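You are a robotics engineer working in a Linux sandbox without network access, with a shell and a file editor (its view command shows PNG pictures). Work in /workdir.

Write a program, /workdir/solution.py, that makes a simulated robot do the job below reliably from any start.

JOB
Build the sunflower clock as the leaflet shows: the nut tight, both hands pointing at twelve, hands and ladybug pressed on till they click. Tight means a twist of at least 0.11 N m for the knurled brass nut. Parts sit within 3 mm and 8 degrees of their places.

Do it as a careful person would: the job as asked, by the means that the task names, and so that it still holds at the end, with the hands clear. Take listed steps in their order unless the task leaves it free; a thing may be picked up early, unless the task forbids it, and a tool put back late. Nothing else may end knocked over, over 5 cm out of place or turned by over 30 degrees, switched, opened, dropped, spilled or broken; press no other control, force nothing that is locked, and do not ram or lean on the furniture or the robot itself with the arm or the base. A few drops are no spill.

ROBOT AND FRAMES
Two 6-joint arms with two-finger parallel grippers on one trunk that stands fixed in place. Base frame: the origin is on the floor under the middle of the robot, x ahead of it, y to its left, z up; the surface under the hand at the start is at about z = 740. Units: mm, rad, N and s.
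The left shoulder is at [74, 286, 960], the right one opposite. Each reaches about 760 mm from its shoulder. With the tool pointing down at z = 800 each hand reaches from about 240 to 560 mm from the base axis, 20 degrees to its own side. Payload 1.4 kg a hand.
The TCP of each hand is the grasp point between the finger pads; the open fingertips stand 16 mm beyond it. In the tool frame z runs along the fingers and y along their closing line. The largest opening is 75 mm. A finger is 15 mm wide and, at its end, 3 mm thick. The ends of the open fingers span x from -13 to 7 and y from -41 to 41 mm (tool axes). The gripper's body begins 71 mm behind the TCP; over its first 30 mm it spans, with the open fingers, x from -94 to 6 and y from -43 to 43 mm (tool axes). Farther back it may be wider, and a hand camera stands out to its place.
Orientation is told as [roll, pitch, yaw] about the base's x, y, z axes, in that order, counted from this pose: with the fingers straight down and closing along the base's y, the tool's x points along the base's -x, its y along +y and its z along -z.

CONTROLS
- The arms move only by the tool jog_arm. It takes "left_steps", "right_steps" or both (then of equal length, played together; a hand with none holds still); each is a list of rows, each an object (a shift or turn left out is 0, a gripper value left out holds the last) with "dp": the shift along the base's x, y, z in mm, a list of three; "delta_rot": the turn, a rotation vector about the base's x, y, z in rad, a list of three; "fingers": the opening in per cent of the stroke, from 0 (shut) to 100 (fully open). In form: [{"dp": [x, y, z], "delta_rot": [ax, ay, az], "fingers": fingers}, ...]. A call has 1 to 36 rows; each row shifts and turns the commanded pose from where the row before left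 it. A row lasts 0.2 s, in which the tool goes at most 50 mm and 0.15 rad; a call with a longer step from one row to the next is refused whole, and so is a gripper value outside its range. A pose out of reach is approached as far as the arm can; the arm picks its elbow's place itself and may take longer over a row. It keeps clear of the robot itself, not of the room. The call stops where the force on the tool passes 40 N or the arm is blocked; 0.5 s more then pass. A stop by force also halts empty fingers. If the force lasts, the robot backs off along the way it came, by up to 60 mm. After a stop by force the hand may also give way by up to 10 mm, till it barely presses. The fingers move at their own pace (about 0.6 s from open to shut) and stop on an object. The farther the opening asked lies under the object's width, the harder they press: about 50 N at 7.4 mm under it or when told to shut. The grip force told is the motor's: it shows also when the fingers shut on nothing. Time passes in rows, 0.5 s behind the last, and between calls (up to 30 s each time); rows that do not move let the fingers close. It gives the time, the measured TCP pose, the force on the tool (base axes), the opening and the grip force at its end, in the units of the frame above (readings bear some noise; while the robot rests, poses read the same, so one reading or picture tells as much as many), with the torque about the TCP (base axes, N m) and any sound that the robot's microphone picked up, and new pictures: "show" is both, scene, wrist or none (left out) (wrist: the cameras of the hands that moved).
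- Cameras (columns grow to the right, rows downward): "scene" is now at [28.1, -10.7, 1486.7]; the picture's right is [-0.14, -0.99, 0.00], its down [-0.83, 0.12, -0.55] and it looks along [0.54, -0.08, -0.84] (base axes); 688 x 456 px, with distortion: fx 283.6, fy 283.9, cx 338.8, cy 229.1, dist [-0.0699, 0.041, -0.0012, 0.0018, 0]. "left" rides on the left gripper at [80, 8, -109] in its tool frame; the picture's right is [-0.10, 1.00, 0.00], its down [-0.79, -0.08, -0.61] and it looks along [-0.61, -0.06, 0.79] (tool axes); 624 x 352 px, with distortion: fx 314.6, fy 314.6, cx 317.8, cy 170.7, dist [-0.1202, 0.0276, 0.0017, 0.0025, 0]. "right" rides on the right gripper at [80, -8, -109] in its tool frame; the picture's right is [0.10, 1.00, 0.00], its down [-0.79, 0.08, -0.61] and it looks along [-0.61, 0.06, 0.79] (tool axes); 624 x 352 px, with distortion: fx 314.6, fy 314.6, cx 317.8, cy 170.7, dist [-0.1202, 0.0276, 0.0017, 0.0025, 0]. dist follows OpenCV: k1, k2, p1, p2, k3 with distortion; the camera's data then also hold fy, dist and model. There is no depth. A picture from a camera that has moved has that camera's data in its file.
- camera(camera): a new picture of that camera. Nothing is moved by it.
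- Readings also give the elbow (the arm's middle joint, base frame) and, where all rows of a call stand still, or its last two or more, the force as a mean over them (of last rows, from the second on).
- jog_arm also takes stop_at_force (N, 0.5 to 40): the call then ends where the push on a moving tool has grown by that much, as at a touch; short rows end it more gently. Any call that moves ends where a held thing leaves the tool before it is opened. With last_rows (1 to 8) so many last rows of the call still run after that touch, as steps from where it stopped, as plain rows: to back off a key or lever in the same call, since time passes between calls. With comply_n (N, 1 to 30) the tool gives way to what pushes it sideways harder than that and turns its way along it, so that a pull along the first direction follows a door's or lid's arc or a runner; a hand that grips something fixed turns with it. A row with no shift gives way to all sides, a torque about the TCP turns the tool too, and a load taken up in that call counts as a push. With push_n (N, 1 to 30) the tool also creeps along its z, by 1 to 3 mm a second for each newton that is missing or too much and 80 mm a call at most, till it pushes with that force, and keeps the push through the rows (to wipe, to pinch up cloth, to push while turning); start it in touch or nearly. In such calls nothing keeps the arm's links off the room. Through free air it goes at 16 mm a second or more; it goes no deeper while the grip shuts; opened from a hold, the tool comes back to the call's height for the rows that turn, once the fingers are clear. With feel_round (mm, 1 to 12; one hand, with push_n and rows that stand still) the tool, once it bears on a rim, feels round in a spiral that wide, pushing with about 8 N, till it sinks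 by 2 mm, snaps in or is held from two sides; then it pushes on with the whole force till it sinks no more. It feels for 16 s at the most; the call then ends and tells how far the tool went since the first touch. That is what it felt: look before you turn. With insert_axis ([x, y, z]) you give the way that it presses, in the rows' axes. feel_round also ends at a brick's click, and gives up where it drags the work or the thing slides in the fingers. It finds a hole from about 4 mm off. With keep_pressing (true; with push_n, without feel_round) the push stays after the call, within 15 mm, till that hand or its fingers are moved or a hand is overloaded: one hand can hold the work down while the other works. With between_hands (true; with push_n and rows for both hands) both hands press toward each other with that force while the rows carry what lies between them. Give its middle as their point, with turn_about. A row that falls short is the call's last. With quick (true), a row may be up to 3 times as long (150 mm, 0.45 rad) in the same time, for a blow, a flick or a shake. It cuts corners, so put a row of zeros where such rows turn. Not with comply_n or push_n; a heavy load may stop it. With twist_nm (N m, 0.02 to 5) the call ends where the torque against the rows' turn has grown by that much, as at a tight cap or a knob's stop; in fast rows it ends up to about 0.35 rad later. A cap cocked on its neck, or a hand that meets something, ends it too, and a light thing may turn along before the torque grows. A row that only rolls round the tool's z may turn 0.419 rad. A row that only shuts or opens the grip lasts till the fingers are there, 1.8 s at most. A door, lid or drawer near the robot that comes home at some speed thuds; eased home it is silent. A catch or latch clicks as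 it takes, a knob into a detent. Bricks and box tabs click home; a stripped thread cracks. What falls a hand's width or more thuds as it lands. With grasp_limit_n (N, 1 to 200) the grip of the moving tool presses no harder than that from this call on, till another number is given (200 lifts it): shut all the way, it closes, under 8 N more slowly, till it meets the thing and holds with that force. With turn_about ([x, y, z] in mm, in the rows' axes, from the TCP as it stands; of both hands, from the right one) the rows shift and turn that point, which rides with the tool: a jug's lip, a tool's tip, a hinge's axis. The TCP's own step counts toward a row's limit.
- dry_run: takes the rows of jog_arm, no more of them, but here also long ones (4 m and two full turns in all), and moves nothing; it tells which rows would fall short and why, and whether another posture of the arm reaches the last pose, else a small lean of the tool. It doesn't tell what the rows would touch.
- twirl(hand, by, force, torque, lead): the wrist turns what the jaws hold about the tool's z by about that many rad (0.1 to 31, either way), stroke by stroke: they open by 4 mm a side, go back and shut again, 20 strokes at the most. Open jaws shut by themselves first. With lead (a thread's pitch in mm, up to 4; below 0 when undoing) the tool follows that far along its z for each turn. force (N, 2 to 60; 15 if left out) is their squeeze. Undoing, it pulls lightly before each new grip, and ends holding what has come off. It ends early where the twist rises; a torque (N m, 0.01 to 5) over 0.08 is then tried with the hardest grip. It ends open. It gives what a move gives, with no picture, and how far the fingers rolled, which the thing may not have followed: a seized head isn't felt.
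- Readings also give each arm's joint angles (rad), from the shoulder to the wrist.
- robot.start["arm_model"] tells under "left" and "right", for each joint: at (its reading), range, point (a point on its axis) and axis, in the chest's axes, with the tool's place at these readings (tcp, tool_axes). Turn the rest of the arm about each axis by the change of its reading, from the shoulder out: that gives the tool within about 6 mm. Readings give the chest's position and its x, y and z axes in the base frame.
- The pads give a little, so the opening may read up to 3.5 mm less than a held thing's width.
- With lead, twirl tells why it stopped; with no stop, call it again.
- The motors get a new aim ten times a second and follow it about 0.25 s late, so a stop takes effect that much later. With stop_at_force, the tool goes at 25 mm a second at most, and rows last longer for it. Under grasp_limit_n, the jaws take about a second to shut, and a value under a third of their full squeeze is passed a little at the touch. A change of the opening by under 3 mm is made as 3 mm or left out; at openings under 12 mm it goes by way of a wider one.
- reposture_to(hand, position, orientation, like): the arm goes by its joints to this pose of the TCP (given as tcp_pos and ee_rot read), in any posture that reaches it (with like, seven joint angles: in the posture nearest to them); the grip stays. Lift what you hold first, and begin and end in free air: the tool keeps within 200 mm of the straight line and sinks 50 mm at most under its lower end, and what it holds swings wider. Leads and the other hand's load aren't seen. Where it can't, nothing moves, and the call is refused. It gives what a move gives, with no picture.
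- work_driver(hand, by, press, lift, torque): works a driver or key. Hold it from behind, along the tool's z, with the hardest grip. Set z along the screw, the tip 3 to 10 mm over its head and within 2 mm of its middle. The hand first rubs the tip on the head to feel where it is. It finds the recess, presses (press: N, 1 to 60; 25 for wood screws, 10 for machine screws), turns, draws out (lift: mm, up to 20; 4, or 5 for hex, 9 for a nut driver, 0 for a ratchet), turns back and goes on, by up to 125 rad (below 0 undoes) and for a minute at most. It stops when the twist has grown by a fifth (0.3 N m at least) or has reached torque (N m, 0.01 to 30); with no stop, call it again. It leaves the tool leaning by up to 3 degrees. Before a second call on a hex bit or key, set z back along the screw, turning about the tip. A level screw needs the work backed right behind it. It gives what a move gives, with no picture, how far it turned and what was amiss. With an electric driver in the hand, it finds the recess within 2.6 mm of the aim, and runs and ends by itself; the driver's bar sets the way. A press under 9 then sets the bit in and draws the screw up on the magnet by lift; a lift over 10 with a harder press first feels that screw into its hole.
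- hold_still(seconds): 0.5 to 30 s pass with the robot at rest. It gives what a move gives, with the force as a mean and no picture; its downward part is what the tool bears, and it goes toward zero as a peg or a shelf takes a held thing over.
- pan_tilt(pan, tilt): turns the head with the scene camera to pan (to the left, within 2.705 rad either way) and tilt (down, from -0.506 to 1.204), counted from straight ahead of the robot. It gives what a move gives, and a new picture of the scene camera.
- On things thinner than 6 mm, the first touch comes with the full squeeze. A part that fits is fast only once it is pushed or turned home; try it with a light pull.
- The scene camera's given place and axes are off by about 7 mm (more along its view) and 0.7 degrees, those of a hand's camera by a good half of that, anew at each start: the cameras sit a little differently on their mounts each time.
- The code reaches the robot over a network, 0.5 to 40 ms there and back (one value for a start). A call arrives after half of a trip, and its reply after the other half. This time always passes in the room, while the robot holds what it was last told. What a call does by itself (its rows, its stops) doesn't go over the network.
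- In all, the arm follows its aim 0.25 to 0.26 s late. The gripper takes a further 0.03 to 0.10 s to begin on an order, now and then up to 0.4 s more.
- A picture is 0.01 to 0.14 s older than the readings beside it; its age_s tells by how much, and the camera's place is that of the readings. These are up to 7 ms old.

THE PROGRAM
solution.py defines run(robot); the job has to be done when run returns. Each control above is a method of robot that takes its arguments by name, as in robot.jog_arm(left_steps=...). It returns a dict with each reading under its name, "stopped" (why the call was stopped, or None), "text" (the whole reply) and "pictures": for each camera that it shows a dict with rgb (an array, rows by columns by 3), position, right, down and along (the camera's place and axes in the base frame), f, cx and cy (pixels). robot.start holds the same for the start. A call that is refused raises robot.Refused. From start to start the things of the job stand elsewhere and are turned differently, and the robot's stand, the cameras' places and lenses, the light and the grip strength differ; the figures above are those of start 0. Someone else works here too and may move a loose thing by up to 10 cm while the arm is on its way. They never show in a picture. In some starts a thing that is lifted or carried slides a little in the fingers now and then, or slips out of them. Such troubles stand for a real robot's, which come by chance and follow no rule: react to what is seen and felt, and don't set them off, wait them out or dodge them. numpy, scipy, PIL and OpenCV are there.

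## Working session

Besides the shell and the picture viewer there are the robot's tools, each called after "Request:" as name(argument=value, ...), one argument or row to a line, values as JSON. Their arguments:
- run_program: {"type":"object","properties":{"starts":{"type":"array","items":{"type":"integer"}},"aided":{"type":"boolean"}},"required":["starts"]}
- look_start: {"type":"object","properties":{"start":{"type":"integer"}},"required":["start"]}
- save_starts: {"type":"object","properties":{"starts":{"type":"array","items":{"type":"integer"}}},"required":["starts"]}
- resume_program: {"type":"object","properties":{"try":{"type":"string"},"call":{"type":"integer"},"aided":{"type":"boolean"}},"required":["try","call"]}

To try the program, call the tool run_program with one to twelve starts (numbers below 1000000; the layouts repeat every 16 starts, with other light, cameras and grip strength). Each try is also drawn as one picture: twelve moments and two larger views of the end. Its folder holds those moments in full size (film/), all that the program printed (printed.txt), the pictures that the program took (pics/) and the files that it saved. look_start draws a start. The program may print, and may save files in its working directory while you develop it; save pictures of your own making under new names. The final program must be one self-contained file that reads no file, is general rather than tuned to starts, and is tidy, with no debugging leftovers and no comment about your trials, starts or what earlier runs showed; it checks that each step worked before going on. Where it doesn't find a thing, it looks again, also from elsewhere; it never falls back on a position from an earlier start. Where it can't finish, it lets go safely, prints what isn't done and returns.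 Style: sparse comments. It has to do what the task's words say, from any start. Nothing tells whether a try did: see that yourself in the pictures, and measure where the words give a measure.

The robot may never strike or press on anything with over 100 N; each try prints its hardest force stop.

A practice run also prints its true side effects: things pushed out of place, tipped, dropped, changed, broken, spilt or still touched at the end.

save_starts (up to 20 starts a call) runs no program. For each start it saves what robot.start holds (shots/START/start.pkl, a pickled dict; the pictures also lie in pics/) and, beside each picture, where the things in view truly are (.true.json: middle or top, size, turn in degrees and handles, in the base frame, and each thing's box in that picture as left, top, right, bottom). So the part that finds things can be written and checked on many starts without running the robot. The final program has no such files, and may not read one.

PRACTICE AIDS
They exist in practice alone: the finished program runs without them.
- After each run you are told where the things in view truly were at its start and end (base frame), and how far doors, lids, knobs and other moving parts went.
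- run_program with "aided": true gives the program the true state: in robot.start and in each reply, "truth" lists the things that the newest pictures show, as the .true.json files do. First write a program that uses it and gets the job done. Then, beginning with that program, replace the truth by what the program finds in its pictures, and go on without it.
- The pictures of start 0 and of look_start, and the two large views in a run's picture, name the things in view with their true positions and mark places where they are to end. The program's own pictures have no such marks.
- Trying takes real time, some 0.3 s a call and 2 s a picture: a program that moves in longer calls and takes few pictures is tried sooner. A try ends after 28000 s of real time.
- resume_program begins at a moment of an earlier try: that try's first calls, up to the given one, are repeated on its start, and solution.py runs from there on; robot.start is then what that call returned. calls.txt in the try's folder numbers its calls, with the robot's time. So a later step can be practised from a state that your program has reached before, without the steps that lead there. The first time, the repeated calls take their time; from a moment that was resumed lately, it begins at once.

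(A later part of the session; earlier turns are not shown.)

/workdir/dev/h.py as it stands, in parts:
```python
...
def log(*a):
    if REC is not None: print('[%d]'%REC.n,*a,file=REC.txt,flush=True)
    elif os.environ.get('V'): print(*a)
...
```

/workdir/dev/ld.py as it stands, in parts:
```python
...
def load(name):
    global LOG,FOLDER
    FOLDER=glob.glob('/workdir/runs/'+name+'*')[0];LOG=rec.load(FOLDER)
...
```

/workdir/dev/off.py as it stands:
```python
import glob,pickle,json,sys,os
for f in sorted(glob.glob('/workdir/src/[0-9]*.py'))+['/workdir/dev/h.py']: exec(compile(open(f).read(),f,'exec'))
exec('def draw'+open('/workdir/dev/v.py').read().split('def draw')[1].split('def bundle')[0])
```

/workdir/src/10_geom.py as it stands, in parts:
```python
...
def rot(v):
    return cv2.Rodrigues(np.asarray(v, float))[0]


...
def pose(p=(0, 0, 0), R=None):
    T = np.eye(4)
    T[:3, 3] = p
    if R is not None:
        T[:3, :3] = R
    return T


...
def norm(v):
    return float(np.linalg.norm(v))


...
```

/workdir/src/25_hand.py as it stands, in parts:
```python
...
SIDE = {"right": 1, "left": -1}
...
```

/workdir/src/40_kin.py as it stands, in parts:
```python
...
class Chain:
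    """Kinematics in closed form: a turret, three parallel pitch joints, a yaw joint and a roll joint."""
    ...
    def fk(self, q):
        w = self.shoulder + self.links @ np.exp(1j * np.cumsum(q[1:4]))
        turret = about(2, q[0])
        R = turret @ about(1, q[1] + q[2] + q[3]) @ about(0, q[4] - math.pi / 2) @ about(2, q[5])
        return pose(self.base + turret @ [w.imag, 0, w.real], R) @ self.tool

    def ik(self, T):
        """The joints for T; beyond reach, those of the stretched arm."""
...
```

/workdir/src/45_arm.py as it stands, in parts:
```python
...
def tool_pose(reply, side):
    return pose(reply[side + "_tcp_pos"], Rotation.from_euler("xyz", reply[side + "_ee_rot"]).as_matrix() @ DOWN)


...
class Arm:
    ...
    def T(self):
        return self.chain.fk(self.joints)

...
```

```bash
cd /workdir && cat src/20_vision.py src/25_hand.py src/35_find.py
```

```text
# ---------------------------------------------------------------- pictures

def ramp(x, a, b):
    return np.clip((x - a) / (b - a), 0, 1)


def band(x, a, b, c, d):
    return ramp(x, a, b) * ramp(x, d, c)


# Membership in a colour class by hue, saturation and value (the table's value is 1).
COLOURS = {
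    "green": lambda h, s, v: band(h, 72, 88, 150, 170) * ramp(s, 0.2, 0.45) * ramp(v, 0.05, 0.12),
    "leaf": lambda h, s, v: band(h, 66, 78, 112, 125) * ramp(s, 0.3, 0.6) * ramp(v, 0.15, 0.3),
    "yellow": lambda h, s, v: band(h, 30, 38, 62, 75) * ramp(s, 0.35, 0.65) * ramp(v, 0.3, 0.5),
    "orange": lambda h, s, v: band(h, 4, 11, 30, 42) * ramp(s, 0.35, 0.65) * ramp(v, 0.3, 0.5),
    "red": lambda h, s, v: band(h, -30, -15, 10, 22) * ramp(s, 0.35, 0.6) * ramp(v, 0.25, 0.45),
    "wood": lambda h, s, v: band(h, 10, 22, 55, 80) * ramp(s, 0.1, 0.22) * ramp(v, 0.3, 0.55),
    "brass": lambda h, s, v: band(h, 15, 25, 58, 70) * ramp(s, 0.6, 0.8) * ramp(v, 0.2, 0.35),
    "pin": lambda h, s, v: band(h, 10, 20, 60, 76) * ramp(s, 0.4, 0.65),
    "brown": lambda h, s, v: band(h, -25, -8, 35, 50) * ramp(s, 0.18, 0.42) * ramp(v, 1.35, 1.0),
    "white": lambda h, s, v: ramp(s, 0.38, 0.18) * ramp(v, 0.6, 1.0),
    "black": lambda h, s, v: ramp(v, 0.75, 0.4),
    "dark": lambda h, s, v: ramp(np.log(v + 0.03), -0.2, -1.75),
    "bright": lambda h, s, v: ramp(s, 0.3, 0.18) * ramp(v, 1.2, 1.4),
    "table": lambda h, s, v: ramp(s, 0.3, 0.18) * band(v, 0.4, 0.6, 1.25, 1.45),
}


class View:
    """A picture with its lens and the camera's pose T in the room."""

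    def __init__(self, pic, T=None):
        self.K = np.array([[pic["f"], 0, pic["cx"]], [0, pic["fy"], pic["cy"]], [0, 0, 1]])
        self.dist = np.array(pic["dist"], float)
        given = pose(pic["position"], np.array([pic["right"], pic["down"], pic["along"]]).T)
        self.T = given if T is None else T
        self.raw = pic["rgb"]
        self.size = np.array(self.raw.shape[1::-1])
        rgb = self.raw.astype(np.float32)
        few = rgb[::3, ::3].reshape(-1, 3)
        top = few.max(1)
        grey = (top - few.min(1) < 0.24 * top) & (top > 70) & (top < 225)
        table = np.median(few[grey], axis=0) if grey.sum() > 300 else np.array([135.0, 132.0, 128.0])
        self.rgb = cv2.GaussianBlur(rgb / table.astype(np.float32), (0, 0), 0.6)
        h, self.s, self.v = cv2.split(cv2.cvtColor(self.rgb, cv2.COLOR_RGB2HSV))
        self.h = np.where(h > 270, h - 360, h)
        self.maps, self.hand = {}, []

    def colour(self, name):
        if name not in self.maps:
            self.maps[name] = COLOURS[name](self.h, self.s, self.v).astype(np.float32)
        return self.maps[name]

    def pixels(self, X):
        """Pixels of points given in the camera's frame."""
        k1, k2, p1, p2, k3 = self.dist
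        z = np.maximum(X[..., 2], 1.0)
        x, y = np.clip(X[..., 0] / z, -3, 3), np.clip(X[..., 1] / z, -3, 3)
        r = x * x + y * y
        g = 1 + r * (k1 + r * (k2 + r * k3))
        u = x * g + 2 * p1 * x * y + p2 * (r + 2 * x * x)
        w = y * g + 2 * p2 * x * y + p1 * (r + 2 * y * y)
        return np.stack([u * self.K[0, 0] + self.K[0, 2], w * self.K[1, 1] + self.K[1, 2]], -1)

    def project(self, P):
        return self.pixels(apply(inv(self.T), P))

    def rays(self, uv):
        """Directions in the camera's frame, with a depth of 1."""
        uv = np.asarray(uv, float).reshape(-1, 1, 2)
        xy = cv2.undistortPointsIter(uv, self.K, self.dist, None, None, (1, 12, 0)).reshape(-1, 2)
        return np.c_[xy, np.ones(len(xy))]

    def onto(self, uv, z):
        d = self.rays(uv) @ self.T[:3, :3].T
        return self.T[:3, 3] + d * ((z - self.T[2, 3]) / np.minimum(d[:, 2], -1e-3))[:, None]

    def masked(self):
        """Where the camera's own gripper fills the picture."""
        mask = np.zeros(self.v.shape, np.uint8)
        for shape, T in self.hand:
            X = apply(T, shape.points)
            for k in range(len(shape.colours)):
                mine = X[(shape.solid == k) & (np.hypot(X[:, 0], X[:, 1]) < 1.7 * X[:, 2])]
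                if len(mine):
                    cv2.fillConvexPoly(mask, cv2.convexHull(self.pixels(mine).round().astype(np.int32)), 1)
        return cv2.dilate(mask, np.ones((7, 7), np.uint8))

    def within(self, uv, margin=0):
        return ((uv >= margin) & (uv <= self.size - 1 - margin)).all(-1)


def sample(image, uv):
    uv = uv.astype(np.float32)
    return cv2.remap(image, uv[..., 0], uv[..., 1], cv2.INTER_LINEAR, borderMode=cv2.BORDER_REPLICATE)


class Shape:
    """Solids as (colour, rings from bottom to top), and holes as (colour, outline, colour inside)."""

    def __init__(self, solids, holes=(), step=2.0):
        self.colours = [c for c, _ in solids]
        self.corners = np.vstack([r for _, rings in solids for r in rings])
        self.blocks = [np.vstack(rings) for _, rings in solids]
        self.rims = [rim for _, rim, _ in holes]
        self.radius, self.top = np.linalg.norm(self.corners[:, :2], axis=1).max(), self.corners[:, 2].max()
        self.middle = (self.blocks[0].max(0) + self.blocks[0].min(0)) / 2
        self.bound = np.linalg.norm(self.corners - self.middle, axis=1).max()
        self.planes, self.balls, edges = [], [], []
        for k, (_, rings) in enumerate(solids):
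            pts = np.vstack(rings)
            eq = ConvexHull(pts).equations
            self.planes.append(eq[np.unique(eq.round(3), axis=0, return_index=True)[1]])
            mid = (pts.max(0) + pts.min(0)) / 2
            self.balls.append((mid, np.linalg.norm(pts - mid, axis=1).max()))
            nxt = [np.roll(r, -1, 0) for r in rings]
            sides = [unit(np.cross(b1 - a0, b0 - a1) * -1) for a0, a1, b0, b1 in zip(rings, nxt, rings[1:], nxt[1:])]
            sides = [s * np.sign((s * (r - r.mean(0))).sum()) for s, r in zip(sides, rings)]
            caps = [np.tile(unit(np.cross(r, n).sum(0)) * sign, (len(r), 1))
                    for r, n, sign in ((rings[0], nxt[0], -1), (rings[-1], nxt[-1], 1))]
            faces = [caps[0]] + sides + [caps[1]]
            for i, r in enumerate(rings):
                edges += [(*e, k, -1) for e in zip(r, nxt[i], faces[i], faces[i + 1])]
            for i, s in enumerate(sides):
                edges += [(*e, k, -1) for e in zip(rings[i], rings[i + 1], np.roll(s, 1, 0), s)]
        self.walls, self.starts = np.vstack(self.planes), np.cumsum([0] + [len(p) for p in self.planes[:-1]])
        self.holes = [(c, inner) for c, _, inner in holes]
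        for j, (_, rim, _) in enumerate(holes):
            nxt = np.roll(rim, -1, 0)
            up = unit(np.cross(rim, nxt).sum(0))
            edges += [(a, b, up, np.cross(up, unit(b - a)), -1, j) for a, b in zip(rim, nxt)]
        a, b, n1, n2, solid, hole = (np.array(x) for x in zip(*edges))
        self.a, self.b = a, b
        count = np.maximum(1, np.round(np.linalg.norm(b - a, axis=1) / step)).astype(int)
        self.edge = np.repeat(np.arange(len(a)), count)
        self.t = np.concatenate([(np.arange(n) + 0.5) / n for n in count])[:, None]
        e = self.edge
        self.points = a[e] + (b - a)[e] * self.t
        self.along = unit(b - a)[e]
        self.weight = np.minimum(1.0, np.linalg.norm(b - a, axis=1) / step)[e]
        self.n1, self.n2, self.solid, self.hole = n1[e], n2[e], solid[e], hole[e]


def cast(rays, things, skip=None):
    """Depth and colour of what rays from the camera meet first; things are (shape, pose in the camera)."""
    depth = np.full(len(rays), np.inf)
    colour = np.full(len(rays), "", dtype="U8")
    length = (rays * rays).sum(1)
    for i, (shape, T) in enumerate(things):
        m = apply(T, shape.middle)
        if (m @ m - (rays @ m) ** 2 / length).min() > shape.bound ** 2:
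            continue
        o, d = inv(T)[:3, 3], rays @ T[:3, :3]
        for k, (eq, (mid, radius)) in enumerate(zip(shape.planes, shape.balls)):
            m = mid - o
            near = m @ m - (d @ m) ** 2 / length < radius ** 2
            if i == 0 and skip is not None:
                near &= skip != k
            idx = np.flatnonzero(near)
            if not len(idx):
                continue
            slope = d[idx] @ eq[:, :3].T
            t = -(eq[:, :3] @ o + eq[:, 3]) / np.where(np.abs(slope) < 1e-9, 1e-9, slope)
            enter = np.where(slope < -1e-9, t, -np.inf).max(1)
            leave = np.where(slope >= -1e-9, t, np.inf).min(1)
            hit = (enter < leave) & (enter > 0) & (enter < depth[idx])
            depth[idx[hit]] = enter[hit]
            colour[idx[hit]] = shape.colours[k]
    return depth, colour


def outline(view, shape, T, others, margin=2.5):
    """Visible outline samples of a shape at T (camera frame): indices, outward normals, colours within and without."""
    sight = inv(T)[:3, 3] - shape.points
    f1, f2 = (shape.n1 * sight).sum(1), (shape.n2 * sight).sum(1)
    idx = np.flatnonzero(np.where(shape.hole < 0, f1 * f2 < 0, f1 > 0.25 * np.linalg.norm(sight, axis=1)))
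    X = apply(T, shape.points[idx])
    uv = view.pixels(X)
    keep = view.within(uv, 4) & (X[:, 2] > 20)
    idx, X, uv = idx[keep], X[keep], uv[keep]
    if not len(idx):
        return idx, uv, np.array([], "U8"), np.array([], "U8"), np.zeros(0)
    tangent = view.pixels(X + 0.5 * shape.along[idx] @ T[:3, :3].T) - uv
    span = np.linalg.norm(tangent, axis=1)
    normal = unit(np.c_[tangent[:, 1], -tangent[:, 0]])
    hole = shape.hole[idx]
    out = np.where(hole[:, None] < 0, shape.n1[idx] + shape.n2[idx], shape.n2[idx])
    normal *= np.sign(((view.pixels(X + 0.5 * out @ T[:3, :3].T) - uv) * normal).sum(1))[:, None]
    inner = np.array([shape.colours[s] if h < 0 else shape.holes[h][0] for s, h in zip(shape.solid[idx], hole)], "U8")
    things = [(shape, T)] + list(others)
    skip = shape.solid[idx]
    depth, colour = cast(view.rays(np.r_[uv - margin * normal, uv + margin * normal]), things, np.r_[skip, skip])
    (d_in, d_out), (c_in, outer) = np.split(depth, 2), np.split(colour, 2)
    slack = X[:, 2] - 2.5 * margin * X[:, 2] / view.K[0, 0]
    outer = np.where(hole < 0, outer, np.array([shape.holes[h][1] if h >= 0 else "" for h in hole], "U8"))
    keep = ((d_in > slack) | ((c_in == inner) & (hole < 0))) & (d_out > slack) & (outer != inner)
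    weight = shape.weight[idx] * np.minimum(1.0, span * 2 * X[:, 2] / view.K[0, 0]) ** 2
    return idx[keep], normal[keep], inner[keep], outer[keep], weight[keep]


def edges_near(view, uv, normal, inner, outer, reach):
    """Offset along each normal to the nearest edge with the right colour within, and its strength."""
    s = np.arange(-reach - 3, reach + 3.01, 0.5)
    grid = uv[:, None] + s[None, :, None] * normal[:, None]
    member = np.zeros(grid.shape[:2], np.float32)
    for name in set(inner):
        rows = inner == name
        member[rows] = sample(view.colour({"black": "dark"}.get(name, name)), grid[rows])
    rgb = sample(view.rgb, grid)
    dark = outer == "hole"
    member[dark] = rgb[dark].max(2) / np.maximum(rgb[dark].max((1, 2)), 0.2)[:, None]
    drop = (member[:, 2:-10] + member[:, 4:-8] - member[:, 8:-4] - member[:, 10:-2]) / 2
    k = (drop * np.exp(-0.25 * (s[6:-6] / reach) ** 2)).argmax(1)
    n = np.arange(len(uv))
    strength, k = drop[n, k], k + 6
    within, without = rgb[n, k - 5], rgb[n, k + 5]
    # Judged across the part's own colour, its shading doesn't shift the edge.
    own = unit(within)
    vivid = ~dark & ~np.isin(inner, ("black", "brown", "white")) & ~np.isin(outer, ("black", "brown"))
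    axis = without - within
    axis -= own * (own * axis).sum(1, keepdims=True) * np.where(vivid & (inner != "wood"), 0.85, 0.0)[:, None]
    line = (rgb * unit(axis)[:, None]).sum(2)
    slope = np.pad(line[:, 2:] - line[:, :-2], ((0, 0), (1, 1)))
    window = k[:, None] + np.arange(-4, 5)
    j = window[n, slope[n[:, None], window].argmax(1)]
    a, b, c = slope[n, j - 1], slope[n, j], slope[n, j + 1]
    offset = s[j] + 0.5 * np.clip(0.5 * (a - c) / np.minimum(a - 2 * b + c, -1e-6), -1, 1)
    return offset, ramp(strength, 0.15, 0.5) * ramp(b, 0.01, 0.04)


class Fit:
    def __init__(self, T, share, count):
        self.T, self.share, self.count = T, share, count

    def good(self, share=0.6, count=20):
        return self.share >= share and self.count >= count


def fit(view, parts, T, sigma, others=(), reaches=(8, 5, 3, 2, 2)):
    """Refines the pose T (camera frame) of a group of (shape, pose in the group) on its outlines.

    sigma is the doubt about the prior pose, in the group's own axes. Others may hide parts of it."""
    prior = T
    firm = 1 / np.asarray(sigma, float) ** 2
    share, count, P, drawn = 0.0, 0, None, None
    for reach in reaches:
        if P is None or np.abs(view.pixels(apply(T, P)) - drawn).mean() > 1.0:
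            found = []
            for i, (shape, at) in enumerate(parts):
                rest = [(s, T @ a) for j, (s, a) in enumerate(parts) if j != i] + list(others)
                idx, normal, inner, outer, weight = outline(view, shape, T @ at, rest)
                found.append((apply(at, shape.points[idx]), normal, inner, outer, weight))
            P, normal, inner, outer, weight = (np.concatenate(x) for x in zip(*found))
            if len(P) < 6:
                return Fit(T, 0.0, 0)
            drawn = view.pixels(apply(T, P))
        uv = view.pixels(apply(T, P))
        offset, strength = edges_near(view, uv, normal, inner, outer, reach)
        goal = (uv * normal).sum(1) + offset
        for scale in np.maximum(0.5, reach * np.array([0.6, 0.4, 0.25, 0.2])):
            here = (view.pixels(apply(T, P)) * normal).sum(1)
            J = np.stack([((view.pixels(apply(T @ twist(d), P)) * normal).sum(1) - here) / d.sum()
                          for d in np.diag([1e-2] * 3 + [1e-4] * 3)], 1)
            miss = goal - here
            w = weight * strength / (1 + (miss / scale) ** 2) ** 2 / max(1.0, scale) ** 2
            H = J.T @ (J * w[:, None])
            T = T @ twist(np.linalg.solve(H + np.diag(firm), J.T @ (w * miss) - firm * untwist(inv(prior) @ T)))
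        agree = weight * (np.abs(miss) < 1.2) * (strength > 0.3)
        share, count = agree.sum() / weight.sum(), agree.sum()
    return Fit(T, share, count)


def refine(view, parts, T, sigma, others=(), reaches=(8, 5, 3, 2, 2)):
    """As fit, with all poses in the room and the camera's own gripper in the way."""
    eye = inv(view.T)
    found = fit(view, parts, eye @ T, sigma, view.hand + [(s, eye @ U) for s, U in others], reaches)
    found.T = view.T @ found.T
    return found


def gap(points, things):
    """The least distance of points from things, given as (shape, pose); at most 30."""
    least = 30.0
    for shape, T in things:
        P = (points - T[:3, 3]) @ T[:3, :3]
        P = P[(np.hypot(P[:, 0], P[:, 1]) < shape.radius + least) & (P[:, 2] < shape.top + least)]
        if len(P):
            out = P @ shape.walls[:, :3].T + shape.walls[:, 3]
            least = min(least, np.maximum.reduceat(out, shape.starts, axis=1).min())
    return least


# ---------------------------------------------------------------- the gripper

SIDE = {"right": 1, "left": -1}
TIP = 16.0
# Sections of a finger: z, rear x, front x, inner y, outer y.
FINGER_END = [(-30, -46.5, 7, 2.3, 15.5), (-9.5, -26.8, 7, 0.6, 7.1), (TIP, -5.2, 7, 0, 2.75)]
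FINGER_ROOTS = ([(-60.9, -66, 7, 1.7, 25.1), (-52.7, -60, 7, 1.7, 25.1)],
                [(-68.6, -66, 5.6, 2.7, 24.5), (-47.7, -56, 5.6, 2.7, 24.4)])


@functools.lru_cache(maxsize=None)
def gripper(side, width):
    def span(x0, x1, y0, y1, sign):
        return rect(x0, x1, *sorted((sign * (width / 2 + y0), sign * (width / 2 + y1))))

    solids = [("black", prism(rect(-94, -0.9, -37.8, 37.8), -100, -68.9))]
    for sign, root, front in zip((SIDE[side], -SIDE[side]), FINGER_ROOTS, (-20, 5.7)):
        rings = [ring(span(*s[1:], sign), s[0]) for s in root + FINGER_END]
        solids += [("black", rings[:4]), ("black", rings[3:]),
                   ("black", prism(span(-94, front, -35, 20, sign), -72, -61.7))]
    return Shape(solids)


@functools.lru_cache(maxsize=None)
def gripper_points(side, width):
    """Points on the gripper and its camera, dense on the fingers' ends."""
    P = gripper(side, width).points
    box = np.array(list(itertools.product((-21, 0, 21), (-21, 0, 21), (-23, 0))))
    camera = box @ rot([0, -0.657, 0]).T + [80, -8 * SIDE[side], -109]
    return np.vstack([P[P[:, 2] > -25][::2], P[P[:, 2] <= -25][::9], camera])


# ---------------------------------------------------------------- finding things

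def overhead(view, z, box, mm):
    """The pixels of a grid on the plane z (rows along y), and which of them show it."""
    x, y = np.meshgrid(np.arange(box[0], box[1], mm), np.arange(box[2], box[3], mm))
    X = apply(inv(view.T), np.stack([x, y, np.full(x.shape, float(z))], -1))
    uv = view.pixels(X)
    known = view.within(uv) & (np.hypot(X[..., 0], X[..., 1]) < 1.7 * X[..., 2])
    if view.hand:
        known &= sample(view.masked, uv) == 0
    return uv, known


def stencil(parts, mm, yaw):
    """Weights for each colour that a group shows from above, and for a band around it; its origin is in the middle."""
    blocks = [(c, apply(T, b)) for s, T in parts for c, b in zip(s.colours, s.blocks)]
    blocks += [("hole", apply(T, rim) + UP * 0.1) for s, T in parts for rim in s.rims]
    skirt = 0.35 * min(parts[0][0].top, 22) + mm
    n = math.ceil((max(np.linalg.norm(b[:, :2], axis=1).max() for _, b in blocks) + skirt + 8) / mm)
    names = sorted({c for c, _ in blocks})
    fine = np.zeros((6 * n + 3,) * 2, np.uint8)
    for c, b in sorted(blocks, key=lambda block: block[1][:, 2].max()):
        points = ((turned(b[:, :2], yaw) / mm + n) * 3 + 1).round().astype(np.int32)
        cv2.fillConvexPoly(fine, cv2.convexHull(points), names.index(c) + 1)
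    away = cv2.distanceTransform((fine == 0).astype(np.uint8), cv2.DIST_L2, 3) * mm / 3

    def coarse(mask):
        return cv2.resize(mask.astype(np.float32), (2 * n + 1,) * 2, interpolation=cv2.INTER_AREA)

    masks = {c: coarse(fine == k + 1) for k, c in enumerate(names) if c != "hole"}
    masks = {c: m for c, m in masks.items() if m.sum() > 0.03 * (fine > 0).sum() / 9}
    area, band_ = sum(m.sum() for m in masks.values()), coarse((away > skirt) & (away < skirt + 7))
    return {c: m / area for c, m in masks.items()}, band_ / band_.sum()


def spot(view, parts, z, box, most=1, bare=True, least=0.55):
    """Rough poses of a group that lies at the height z within box, with bare table around it or not."""
    main = parts[0][0]
    size = max(norm(T[:2, 3]) + s.radius for s, T in parts)
    mm = 4.0 if size > 70 else 2.5 if size > 30 else 1.5
    wide = np.array(box) + np.array([-1, 1, -1, 1]) * (size + 20)
    uv, known = overhead(view, z + 1.2 * main.middle[2], wide, mm)

    @functools.lru_cache(maxsize=None)
    def layer(colour):
        return np.where(known, sample(view.colour({"white": "bright"}.get(colour, colour)), uv), np.float32(0.4))

    rest = layer("table") if bare else 1 - layer(main.colours[0])
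    count = 1 if main in (SHAPES["dial"], SHAPES["nut"]) else 72 if size > 150 else 24 if size > 30 else 12
    best, which = np.zeros_like(rest), np.zeros_like(rest)
    for yaw in np.arange(count) * 2 * math.pi / count:
        inside, outside = stencil(parts, mm, yaw)
        score = sum(cv2.filter2D(layer(c), -1, m) for c, m in inside.items()) * cv2.filter2D(rest, -1, outside)
        which[score > best] = yaw
        best = np.maximum(best, score)
    found = []
    while len(found) < most and best.max() > least:
        row, col = np.unravel_index(best.argmax(), best.shape)
        T = flat(wide[0] + col * mm, wide[2] + row * mm, z, which[row, col])
        cv2.circle(best, (int(col), int(row)), int(0.4 * main.radius / mm), 0, -1)
        apart = all(norm(apply(T, main.middle) - apply(U, main.middle)) > 0.55 * main.radius for U in found)
        if apart and box[0] <= T[0, 3] <= box[1] and box[2] <= T[1, 3] <= box[3]:
            found.append(T)
    return found


def around(T, reach):
    return T[0, 3] - reach, T[0, 3] + reach, T[1, 3] - reach, T[1, 3] + reach


@functools.lru_cache(maxsize=None)
def numerals():
    image = np.zeros((640, 640), np.uint8)
    for hour in range(1, 13):
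        (w, h), _ = cv2.getTextSize(str(hour), cv2.FONT_HERSHEY_SIMPLEX, 2.3, 10)
        x, y = 320 + 252 * math.sin(hour * math.pi / 6), 320 - 252 * math.cos(hour * math.pi / 6)
        cv2.putText(image, str(hour), (round(x - w / 2), round(y + h / 2 - 3)), cv2.FONT_HERSHEY_SIMPLEX, 2.3, 255, 10)
    return cv2.GaussianBlur(image.astype(np.float32), (0, 0), 3)


def dial_heading(view, T):
    """The dial's pose with x toward its twelve, and how far that reading leads the next best."""
    a, r = np.meshgrid(np.arange(360) * math.pi / 180, np.arange(52.0, 75.0))
    P = np.stack([r * np.cos(a), r * np.sin(a), np.full(a.shape, 5.0)], -1)
    uv = view.project(apply(T, P))
    known = view.within(uv) & ((sample(view.masked, uv) == 0) if view.hand else True)
    if known.mean() < 0.3:
        return T, 0.0
    seen = sample(view.rgb[..., 2], uv)
    seen = (seen - seen[known].mean()) * known
    model = sample(numerals(), 319.5 - 4 * P[..., 1::-1])
    model -= model.mean()
    rolled = [np.roll(model, k, 1) * known for k in range(360)]
    match = np.array([(m * seen).sum() / (norm(m) * norm(seen) + 1e-9) for m in rolled])
    k = int(match.argmax())
    match = np.roll(match, -k)
    k += 0.5 * (match[-1] - match[1]) / min(match[-1] - 2 * match[0] + match[1], -1e-9)
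    return T @ flat(0, 0, 0, math.radians(k)), match[0] - match[15:-15].max()


def find_leaflet(view):
    """The leaflet as a wedge that leans back from its foot, or None."""
    box, mm = (450, 1300, -800, 800), 4.0
    uv, known = overhead(view, TABLE, box, mm)
    bright = known & (sample(view.colour("bright"), uv) > 0.5)
    bright = cv2.morphologyEx(bright.astype(np.uint8), cv2.MORPH_CLOSE, np.ones((5, 5), np.uint8))
    for contour in sorted(cv2.findContours(bright, cv2.RETR_EXTERNAL, cv2.CHAIN_APPROX_NONE)[0], key=len)[:-4:-1]:
        hull = cv2.approxPolyDP(cv2.convexHull(contour), 3, True)[:, 0] * mm + box[::2]
        for a, b in zip(hull, np.roll(hull, -1, 0)):
            mid, along = (a + b) / 2, a - b
            if 330 < along[1] < 520 and abs(along[0]) < 0.5 * along[1] and mid[0] < 900 and abs(mid[1]) < 500:
                return flat(*mid, TABLE, math.atan2(-along[0], along[1]))
    return None


def find_left_edge(view):
    """The y at which the grey table gives way to the wall behind it, or None."""
    box, mm = (320, 860, 340, 780), 4.0
    uv, known = overhead(view, TABLE, box, mm)
    s, v = sample(view.s, uv), sample(view.v, uv)
    known &= (v > 0.55) & (s < 0.6)
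    steps = np.where(known[6:] & known[:-6], s[6:] - s[:-6], np.nan)
    rise = np.array([np.nanmedian(row) if np.isfinite(row).sum() > 20 else 0.0 for row in steps])
    rows = np.flatnonzero(rise > 0.6 * rise.max())
    return box[2] + mm * (rows[0] + 5.5) if rise.max() > 0.08 else None
```

```bash
cd /workdir && cat dev/t31.py dev/ld.py dev/rec.py dev/t30.py dev/ed.py dev/lg.sh; ls runs/031_start24 runs/028_start4 runs/030_start33; for r in runs/02[5-9]* runs/03*; do echo $r $(wc -l < $r/calls.txt); done
```

```text
# joint leads: t31 RUN a b
exec(open('/workdir/dev/ld.py').read())
load(sys.argv[1]);a,b=map(int,sys.argv[2:4]);J=state(a);J0=state([k for k,t,name,kw,o in LOG if name=='note' and k<=a][-1])
k0=[k for k,t,name,kw,o in LOG if name=='note' and k<=a][-1]
for n,t,name,kw,o in LOG:
    if name=='jog_arm' and k0<n<=b:
        s='left' if 'left_steps' in kw else 'right';arm=[x for x in J0.arms if x.side==s][0];q0=arm.q;a0=arm.chain.ik(arm.aim)
        for r in kw[s+'_steps']: arm.aim=pose(arm.aim[:3,3]+r.get('dp',[0,0,0]),rot(r.get('delta_rot',[0,0,0]))@arm.aim[:3,:3])
        arm.take(o)
        if n>=a: print(n,s[0],'q',np.round(arm.q,2).tolist(),'dq',(arm.q-q0)*1e3,'lead',(arm.chain.ik(arm.aim)-arm.q)*1e3)
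exec(open('/workdir/dev/off.py').read())
def load(name):
    global LOG,FOLDER
    FOLDER=glob.glob('/workdir/runs/'+name+'*')[0];LOG=rec.load(FOLDER)
def state(n):
    "job as at the last snapshot at or before call n, arms at call n"
    import io
    k,o=[(k,o) for k,t,name,kw,o in LOG if name=='note' and kw=='job' and k<=n][-1]
    J=Un(io.BytesIO(o)).load()
    for m,t,name,kw,o in LOG:
        if name!='note' and k<=m<=n:
            r=rec.unpack(o) if m==n else o
            for a in J.arms:
                if not hasattr(a,'heard'): a.heard=''
                a.take(r)
    return J
def arm_of(J): return [a for a in J.arms if a.side in a.reply['pictures']][0]
import pickle,time,cv2,numpy as np
class Rec:
    def __init__(s,r):
        s._r=r;s.start=r.start;s.Refused=r.Refused;s.f=open('log.pkl','wb');s.tag='';s.n=0;s.extra=None;s.save('start',{},r.start)
    def save(s,name,kw,o):
        o=dict(o);o['pictures']={k:{**p,'rgb':cv2.imencode('.png',p['rgb'],[16,1])[1]} for k,p in o.get('pictures',{}).items()}
        pickle.dump((s.n,s.tag,name,kw,o),s.f);s.f.flush()
    def note(s,what,x): pickle.dump((s.n,s.tag,'note',what,x),s.f)
    def __getattr__(s,name):
        fn=getattr(s._r,name)
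        def call(**kw):
            o=fn(**kw);s.n+=1;s.save(name,kw,o);return o
        return call
def load(path):
    out=[]
    with open(path+'/log.pkl','rb') as f:
        while 1:
            try: out.append(pickle.load(f))
            except EOFError: return out
def unpack(o):
    return {**o,'pictures':{k:{**p,'rgb':cv2.imdecode(p['rgb'],1)} for k,p in o['pictures'].items()}}
exec(open('/workdir/dev/ld.py').read())
load(sys.argv[1])
import io
for k,t,name,kw,o in LOG:
    if name=='note':
        J=Un(io.BytesIO(o)).load()
        print(k,*['%s c %s f %s'%(a.side[0],a.centre*1e3,a.friction*1e3) for a in J.arms])
print([a.offset*1e3 for a in J.arms])
def sub(f,a,b):
    f='/workdir/src/'+f if not f.startswith('dev') else '/workdir/'+f
    s=open(f).read();assert s.count(a)==1,(f,a,s.count(a));open(f,'w').write(s.replace(a,b))
def cut(f,a,b,new):
    f='/workdir/src/'+f;s=open(f).read();i=s.index(a);j=s.index(b,i) if b else len(s);open(f,'w').write(s[:i]+new+s[j:])
#!/bin/sh
# lg.sh folder first last [pattern]
awk -v a=${2:-0} -v b=${3:-9999} '{n=substr($1,2)+0} n>=a&&n<=b' /workdir/runs/$1*/log.txt | grep -E "${4:-.}" | cut -c1-${W:-170} | sed 's/  */ /g'
runs/028_start4:
calls.txt
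film
film.png
log.pkl
log.txt
pics
printed.txt
solution.py

runs/030_start33:
calls.txt
film
film.png
log.pkl
log.txt
pics
printed.txt
solution.py

runs/031_start24:
calls.txt
film
film.png
log.pkl
log.txt
pics
printed.txt
solution.py
runs/025_start4 151
runs/026_start4 292
runs/027_start4 404
runs/028_start4 506
runs/029_start10 79
runs/029_start9 76
runs/030_start33 149
runs/030_start42 191
runs/031_start24 566
runs/031_start31 107
runs/032_start24 107
```

```bash
cd /workdir && cat > dev/t35.py <<'E'
exec(open('/workdir/dev/ld.py').read())
rows=[]
for f in sorted(glob.glob('/workdir/runs/0*')):
    if not os.path.exists(f+'/log.pkl'): continue
    try: L=rec.load(f)
    except Exception as e: continue
    st=L[0][4]
    if st['t']>0 or 'arm_model' not in st: continue
    for side in SIDE:
        ch=Chain(st['arm_model'][side],np.array(st['chest position']));aim=tool_pose(st,side);q=ch.ik(aim);cnt=0;qa=q
        for n,t,name,kw,o in L[1:]:
            if name=='note': continue
            if name=='reposture_to' or name=='twirl': break
            if name!='jog_arm' or side+'_steps' not in kw: continue
            if o['stopped'] or any('out of reach' in k for k in o) or any(k in kw for k in('push_n','turn_about')): break
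            path=[qa]
            for r in kw[side+'_steps']:
                aim=pose(aim[:3,3]+r.get('dp',[0,0,0]),rot(r.get('delta_rot',[0,0,0]))@aim[:3,:3]);path.append(ch.ik(aim))
            qa=path[-1];q1=ch.ik(tool_pose(o,side));T=ch.fk(q1)
            path=np.array(path);d=np.diff(path,axis=0)
            last=np.array([ (d[np.abs(d[:,j])>1e-3,j][-1] if (np.abs(d[:,j])>1e-3).any() else 0) for j in range(6)])
            rows.append(dict(run=f[-11:],side=side,n=n,q=q1,dq=q1-q,lead=qa-q1,last=last,z=T[2,3],r=norm((T[:3,3]-ch.base)[:2]),w=o[side+'_width']));q=q1;cnt+=1
        print(f[-12:],side,cnt)
pickle.dump(rows,open('/workdir/dev/lead.pkl','wb'))
E
python dev/t35.py
```

```text
Traceback (most recent call last):
  File "/workdir/dev/t35.py", line 7, in <module>
    st=L[0][4]
       ~~~~^^^
IndexError: tuple index out of range
```

```bash
cd /workdir && sed -i 's/    st=L\[0\]\[4\]/    if len(L[0])<5: continue\n    st=L[0][4]/' dev/t35.py && python dev/t35.py | awk '$3>0' && python -c "import matplotlib; print(matplotlib.__version__)"
```

```text
s/010_start4 right 71
s/010_start4 left 1
s/011_start4 right 22
s/011_start4 left 1
s/012_start4 right 72
s/012_start4 left 1
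/018_start16 right 7
/018_start17 right 7
/018_start18 right 7
/018_start19 right 7
/021_start10 right 5
/021_start10 left 1
s/021_start4 right 125
s/021_start4 left 209
s/026_start4 right 292
s/027_start4 right 404
/029_start10 right 44
/029_start10 left 1
s/029_start9 right 58
/030_start33 right 77
/030_start33 left 2
/030_start42 right 60
/030_start42 left 123
/031_start24 right 300
/031_start24 left 50
/031_start31 right 38
/031_start31 left 57Traceback (most recent call last):
  File "<string>", line 1, in <module>
    import matplotlib; print(matplotlib.__version__)
    ^^^^^^^^^^^^^^^^^
ModuleNotFoundError: No module named 'matplotlib'
```

```bash
cd /workdir && cat > dev/t36.py <<'E'
import pickle,numpy as np
np.set_printoptions(precision=1,suppress=True,linewidth=200)
R=pickle.load(open('/workdir/dev/lead.pkl','rb'))
from collections import defaultdict
G=defaultdict(list)
for r in R:
    if r['z']>795: G[(r['run'],r['side'])].append(r)
for k,rs in G.items():
    if len(rs)<30: continue
    print(k,len(rs))
    for j in range(6):
        s=''
        for lo,hi in ((0,330),(330,420),(420,500),(500,580),(580,800)):
            for sg in (1,-1):
                v=[r['lead'][j]*1e3 for r in rs if lo<=r['r']<hi and r['dq'][j]*sg>0.006 and r['last'][j]*sg>0]
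                s+=' %5.1f(%3.1f)'%(np.median(v),np.std(v)) if len(v)>1 else ' '*11
            s+=' |'
        print(' j%d'%j,s)
E
python dev/t36.py
```

```text
('/010_start4', 'right') 65
 j0    5.4(1.0)  -4.6(3.5) |   4.9(2.3)  -3.4(1.5) |   6.3(0.9)  -4.8(0.1) |   4.0(0.9)  -3.3(0.2) |                       |
 j1    9.5(2.9)  -6.4(3.0) |   8.6(2.1) -11.2(3.5) |  12.0(2.0) -13.8(0.6) |  11.2(9.5) -14.9(2.7) |                       |
 j2    5.1(3.3)  -6.7(2.5) |   7.6(3.6)  -8.9(4.2) |   8.9(4.1)  -6.3(6.8) |   5.4(2.8)  -4.8(20.6) |                       |
 j3    3.2(1.0)  -5.1(2.8) |   8.5(4.9)  -5.8(3.9) |   0.5(6.6)  -7.3(3.3) |  -1.0(19.0)  -5.6(1.1) |                       |
 j4    7.4(1.8)  -5.7(2.3) |   8.1(2.6)  -2.9(2.6) |   8.8(2.5)  -6.1(2.9) |   7.4(2.4)  -4.2(1.1) |                       |
 j5    4.3(3.2)  -3.2(3.2) |   6.9(3.2)  -3.7(1.6) |   5.5(0.2)  -2.1(0.4) |   6.2(2.0)  -3.5(2.2) |                       |
('/012_start4', 'right') 52
 j0    5.6(1.2)  -4.2(1.7) |   6.4(1.0)  -4.8(2.3) |   5.4(1.9)  -3.5(1.3) |                       |                       |
 j1   10.1(5.1) -10.1(4.5) |  12.0(3.7) -19.1(3.9) |   7.8(3.9) -13.7(3.4) |                       |                       |
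 j2    9.0(3.6)  -8.3(6.5) |  16.0(3.5) -10.1(4.3) |   8.2(7.8)  -4.9(8.8) |                       |                       |
 j3    2.6(3.7) -10.7(4.3) |   5.9(2.5) -12.4(4.7) |   3.1(4.6)  -4.9(5.5) |                       |                       |
 j4    2.4(5.1)  -5.7(2.3) |             -2.8(6.3) |   5.0(2.4)   1.7(2.5) |                       |                       |
 j5    6.8(2.3)  -1.0(1.7) |   6.0(3.1)  -8.4(1.6) |   5.7(4.2)   1.1(1.9) |                       |                       |
('/021_start4', 'right') 38
 j0              -4.1(1.4) |   4.5(0.8)  -2.8(1.8) |   0.3(2.2)  -4.1(2.2) |   3.0(0.2)            |                       |
 j1             -11.2(6.8) |   9.9(3.9) -14.5(2.3) |  13.7(9.0) -17.8(6.8) |            -16.1(6.7) |                       |
 j2    6.8(4.4)  -8.8(1.6) |   8.9(2.9)  -6.6(5.2) |   3.4(10.0)  -2.6(16.8) |  -5.5(15.8)  -3.8(4.6) |                       |
 j3    1.1(2.5)  -1.5(1.9) |   0.9(4.6)  -1.6(6.1) |   0.5(9.1)  -5.5(6.5) |   3.5(8.4)            |                       |
 j4    3.8(2.5)  -3.0(1.0) |   7.2(2.6)  -4.7(2.5) |   8.5(2.6)  -0.2(4.1) |                       |                       |
 j5    4.9(2.2)            |   9.5(4.0)  -2.0(0.8) |   1.3(2.1)  -3.1(2.3) |   7.1(1.4)            |                       |
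('/021_start4', 'left') 55
 j0    4.2(2.0)            |   5.0(0.9)  -0.5(2.7) |   4.5(2.7)  -1.9(2.3) |   2.5(0.8)  -0.6(0.2) |                       |
 j1             -11.1(4.2) |            -16.4(3.6) |   8.3(6.1) -16.8(4.4) |  -5.9(15.8) -21.6(2.2) |                       |
 j2   10.1(2.9) -10.6(1.5) |   0.4(7.0)  -4.1(1.1) |   5.0(6.3)  -2.9(8.8) |   8.2(6.1)  -4.4(5.8) |              0.8(2.8) |
 j3   13.1(0.3)  -7.5(3.9) |   5.3(0.2)   3.9(6.0) |   2.6(6.1)  -1.4(4.6) |   2.2(8.3)  -8.9(2.5) |   4.5(1.2)            |
 j4              -2.9(3.9) |                       |   5.2(3.9)  -4.4(2.0) |   4.4(5.7)  -3.7(2.8) |                       |
 j5    8.0(1.6)            |             -5.4(1.4) |   7.0(1.8)  -4.5(1.2) |             -1.5(2.6) |                       |
('/026_start4', 'right') 210
 j0                        |                       |             -5.0(1.2) |                       |                       |
 j1                        |                       |  18.5(5.4) -12.2(4.1) |                       |                       |
 j2                        |                       |  -8.6(10.0) -18.6(11.6) |                       |                       |
 j3                        |                       |  11.0(5.8)   3.7(4.9) |                       |                       |
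 j4                        |                       |                       |                       |                       |
 j5                        |                       |   4.6(2.4)  -5.1(1.8) |                       |                       |
('/027_start4', 'right') 305
 j0                        |   4.9(1.5)  -4.7(1.7) |   5.1(1.9)  -4.9(2.0) |                       |                       |
 j1                        |  13.7(3.6) -17.9(3.8) |  14.6(3.8) -19.4(4.6) |                       |                       |
 j2                        |   1.9(4.5)  -8.5(6.3) |   3.6(7.7)  -3.2(10.4) |                       |                       |
 j3                        |  -0.3(5.2)  -2.4(4.1) |   0.7(6.0)  -0.5(5.9) |                       |                       |
 j4                        |   2.7(2.3)  -3.1(2.8) |   4.3(2.6)  -2.2(2.3) |                       |                       |
 j5                        |   2.5(2.2)   0.7(1.8) |   3.2(1.7)  -1.3(2.4) |                       |                       |
('030_start42', 'left') 58
 j0    2.9(2.5)            |                       |             -4.6(1.8) |   1.7(2.2)  -1.7(2.9) |   3.7(1.1)  -2.3(1.2) |
 j1              -8.7(1.9) |                       |            -14.0(1.7) |   8.0(2.7) -14.5(3.9) |  12.0(3.2)            |
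 j2    4.8(1.6)  -4.1(2.4) |                       |   5.8(2.0)  -2.1(2.1) |   8.3(8.4)  -2.0(6.4) |             -3.7(6.4) |
 j3    4.2(1.5)            |                       |   3.6(5.0)            |   2.1(5.4)  -8.1(5.2) |   8.5(0.8)  -9.4(4.1) |
 j4    2.9(2.0)            |                       |             -7.3(1.9) |   4.9(1.3)  -4.8(1.9) |   0.7(0.4)  -4.7(2.9) |
 j5    3.5(0.8)  -6.7(2.9) |                       |             -8.0(2.5) |   6.7(0.8)  -3.6(0.4) |   7.7(1.9)            |
('031_start24', 'right') 123
 j0              -3.9(2.4) |             -6.0(0.5) |   3.3(1.5)  -2.5(1.5) |   3.0(2.2)  -3.6(0.2) |             -4.6(3.5) |
 j1             -10.1(1.8) |            -14.1(3.4) |  11.7(5.0) -15.9(4.2) |  13.5(7.0) -15.7(5.9) |  17.0(4.6) -19.8(4.4) |
 j2    4.5(2.6)            |   0.0(4.1)            |  -7.1(9.1)  -7.1(9.0) |   5.4(11.7)  -4.3(11.8) |   9.4(3.4)  -6.7(9.8) |
 j3    6.1(2.9)            |   8.7(3.8)            |   8.7(6.7)  -3.7(7.2) |   0.5(8.5)  -4.1(8.0) |   3.6(6.8)  -4.2(7.6) |
 j4    1.4(2.3)  -7.6(3.3) |   4.1(1.5)            |   6.3(5.4)  -8.2(3.5) |   5.5(1.9)  -5.8(3.2) |   1.4(1.5)  -7.1(2.4) |
 j5    7.4(2.2)  -3.8(2.7) |             -7.9(0.9) |   5.0(2.8)  -3.4(3.5) |   6.6(2.9)  -2.3(1.6) |             -4.2(1.5) |
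('031_start31', 'left') 57
 j0    6.7(2.7)            |                       |                       |             -1.0(1.5) |                       |
 j1              -8.6(2.8) |                       |            -12.6(2.6) |  12.6(5.6) -17.0(4.7) |                       |
 j2    3.9(3.8)            |                       |            -21.8(7.0) |            -12.1(9.0) |                       |
 j3    7.6(3.3)            |                       |  11.8(4.1)            |   4.0(7.5)  -1.1(4.7) |                       |
 j4    6.9(2.0)            |                       |                       |              0.0(1.3) |                       |
 j5    5.4(2.2)            |                       |                       |             -3.4(2.2) |                       |
```

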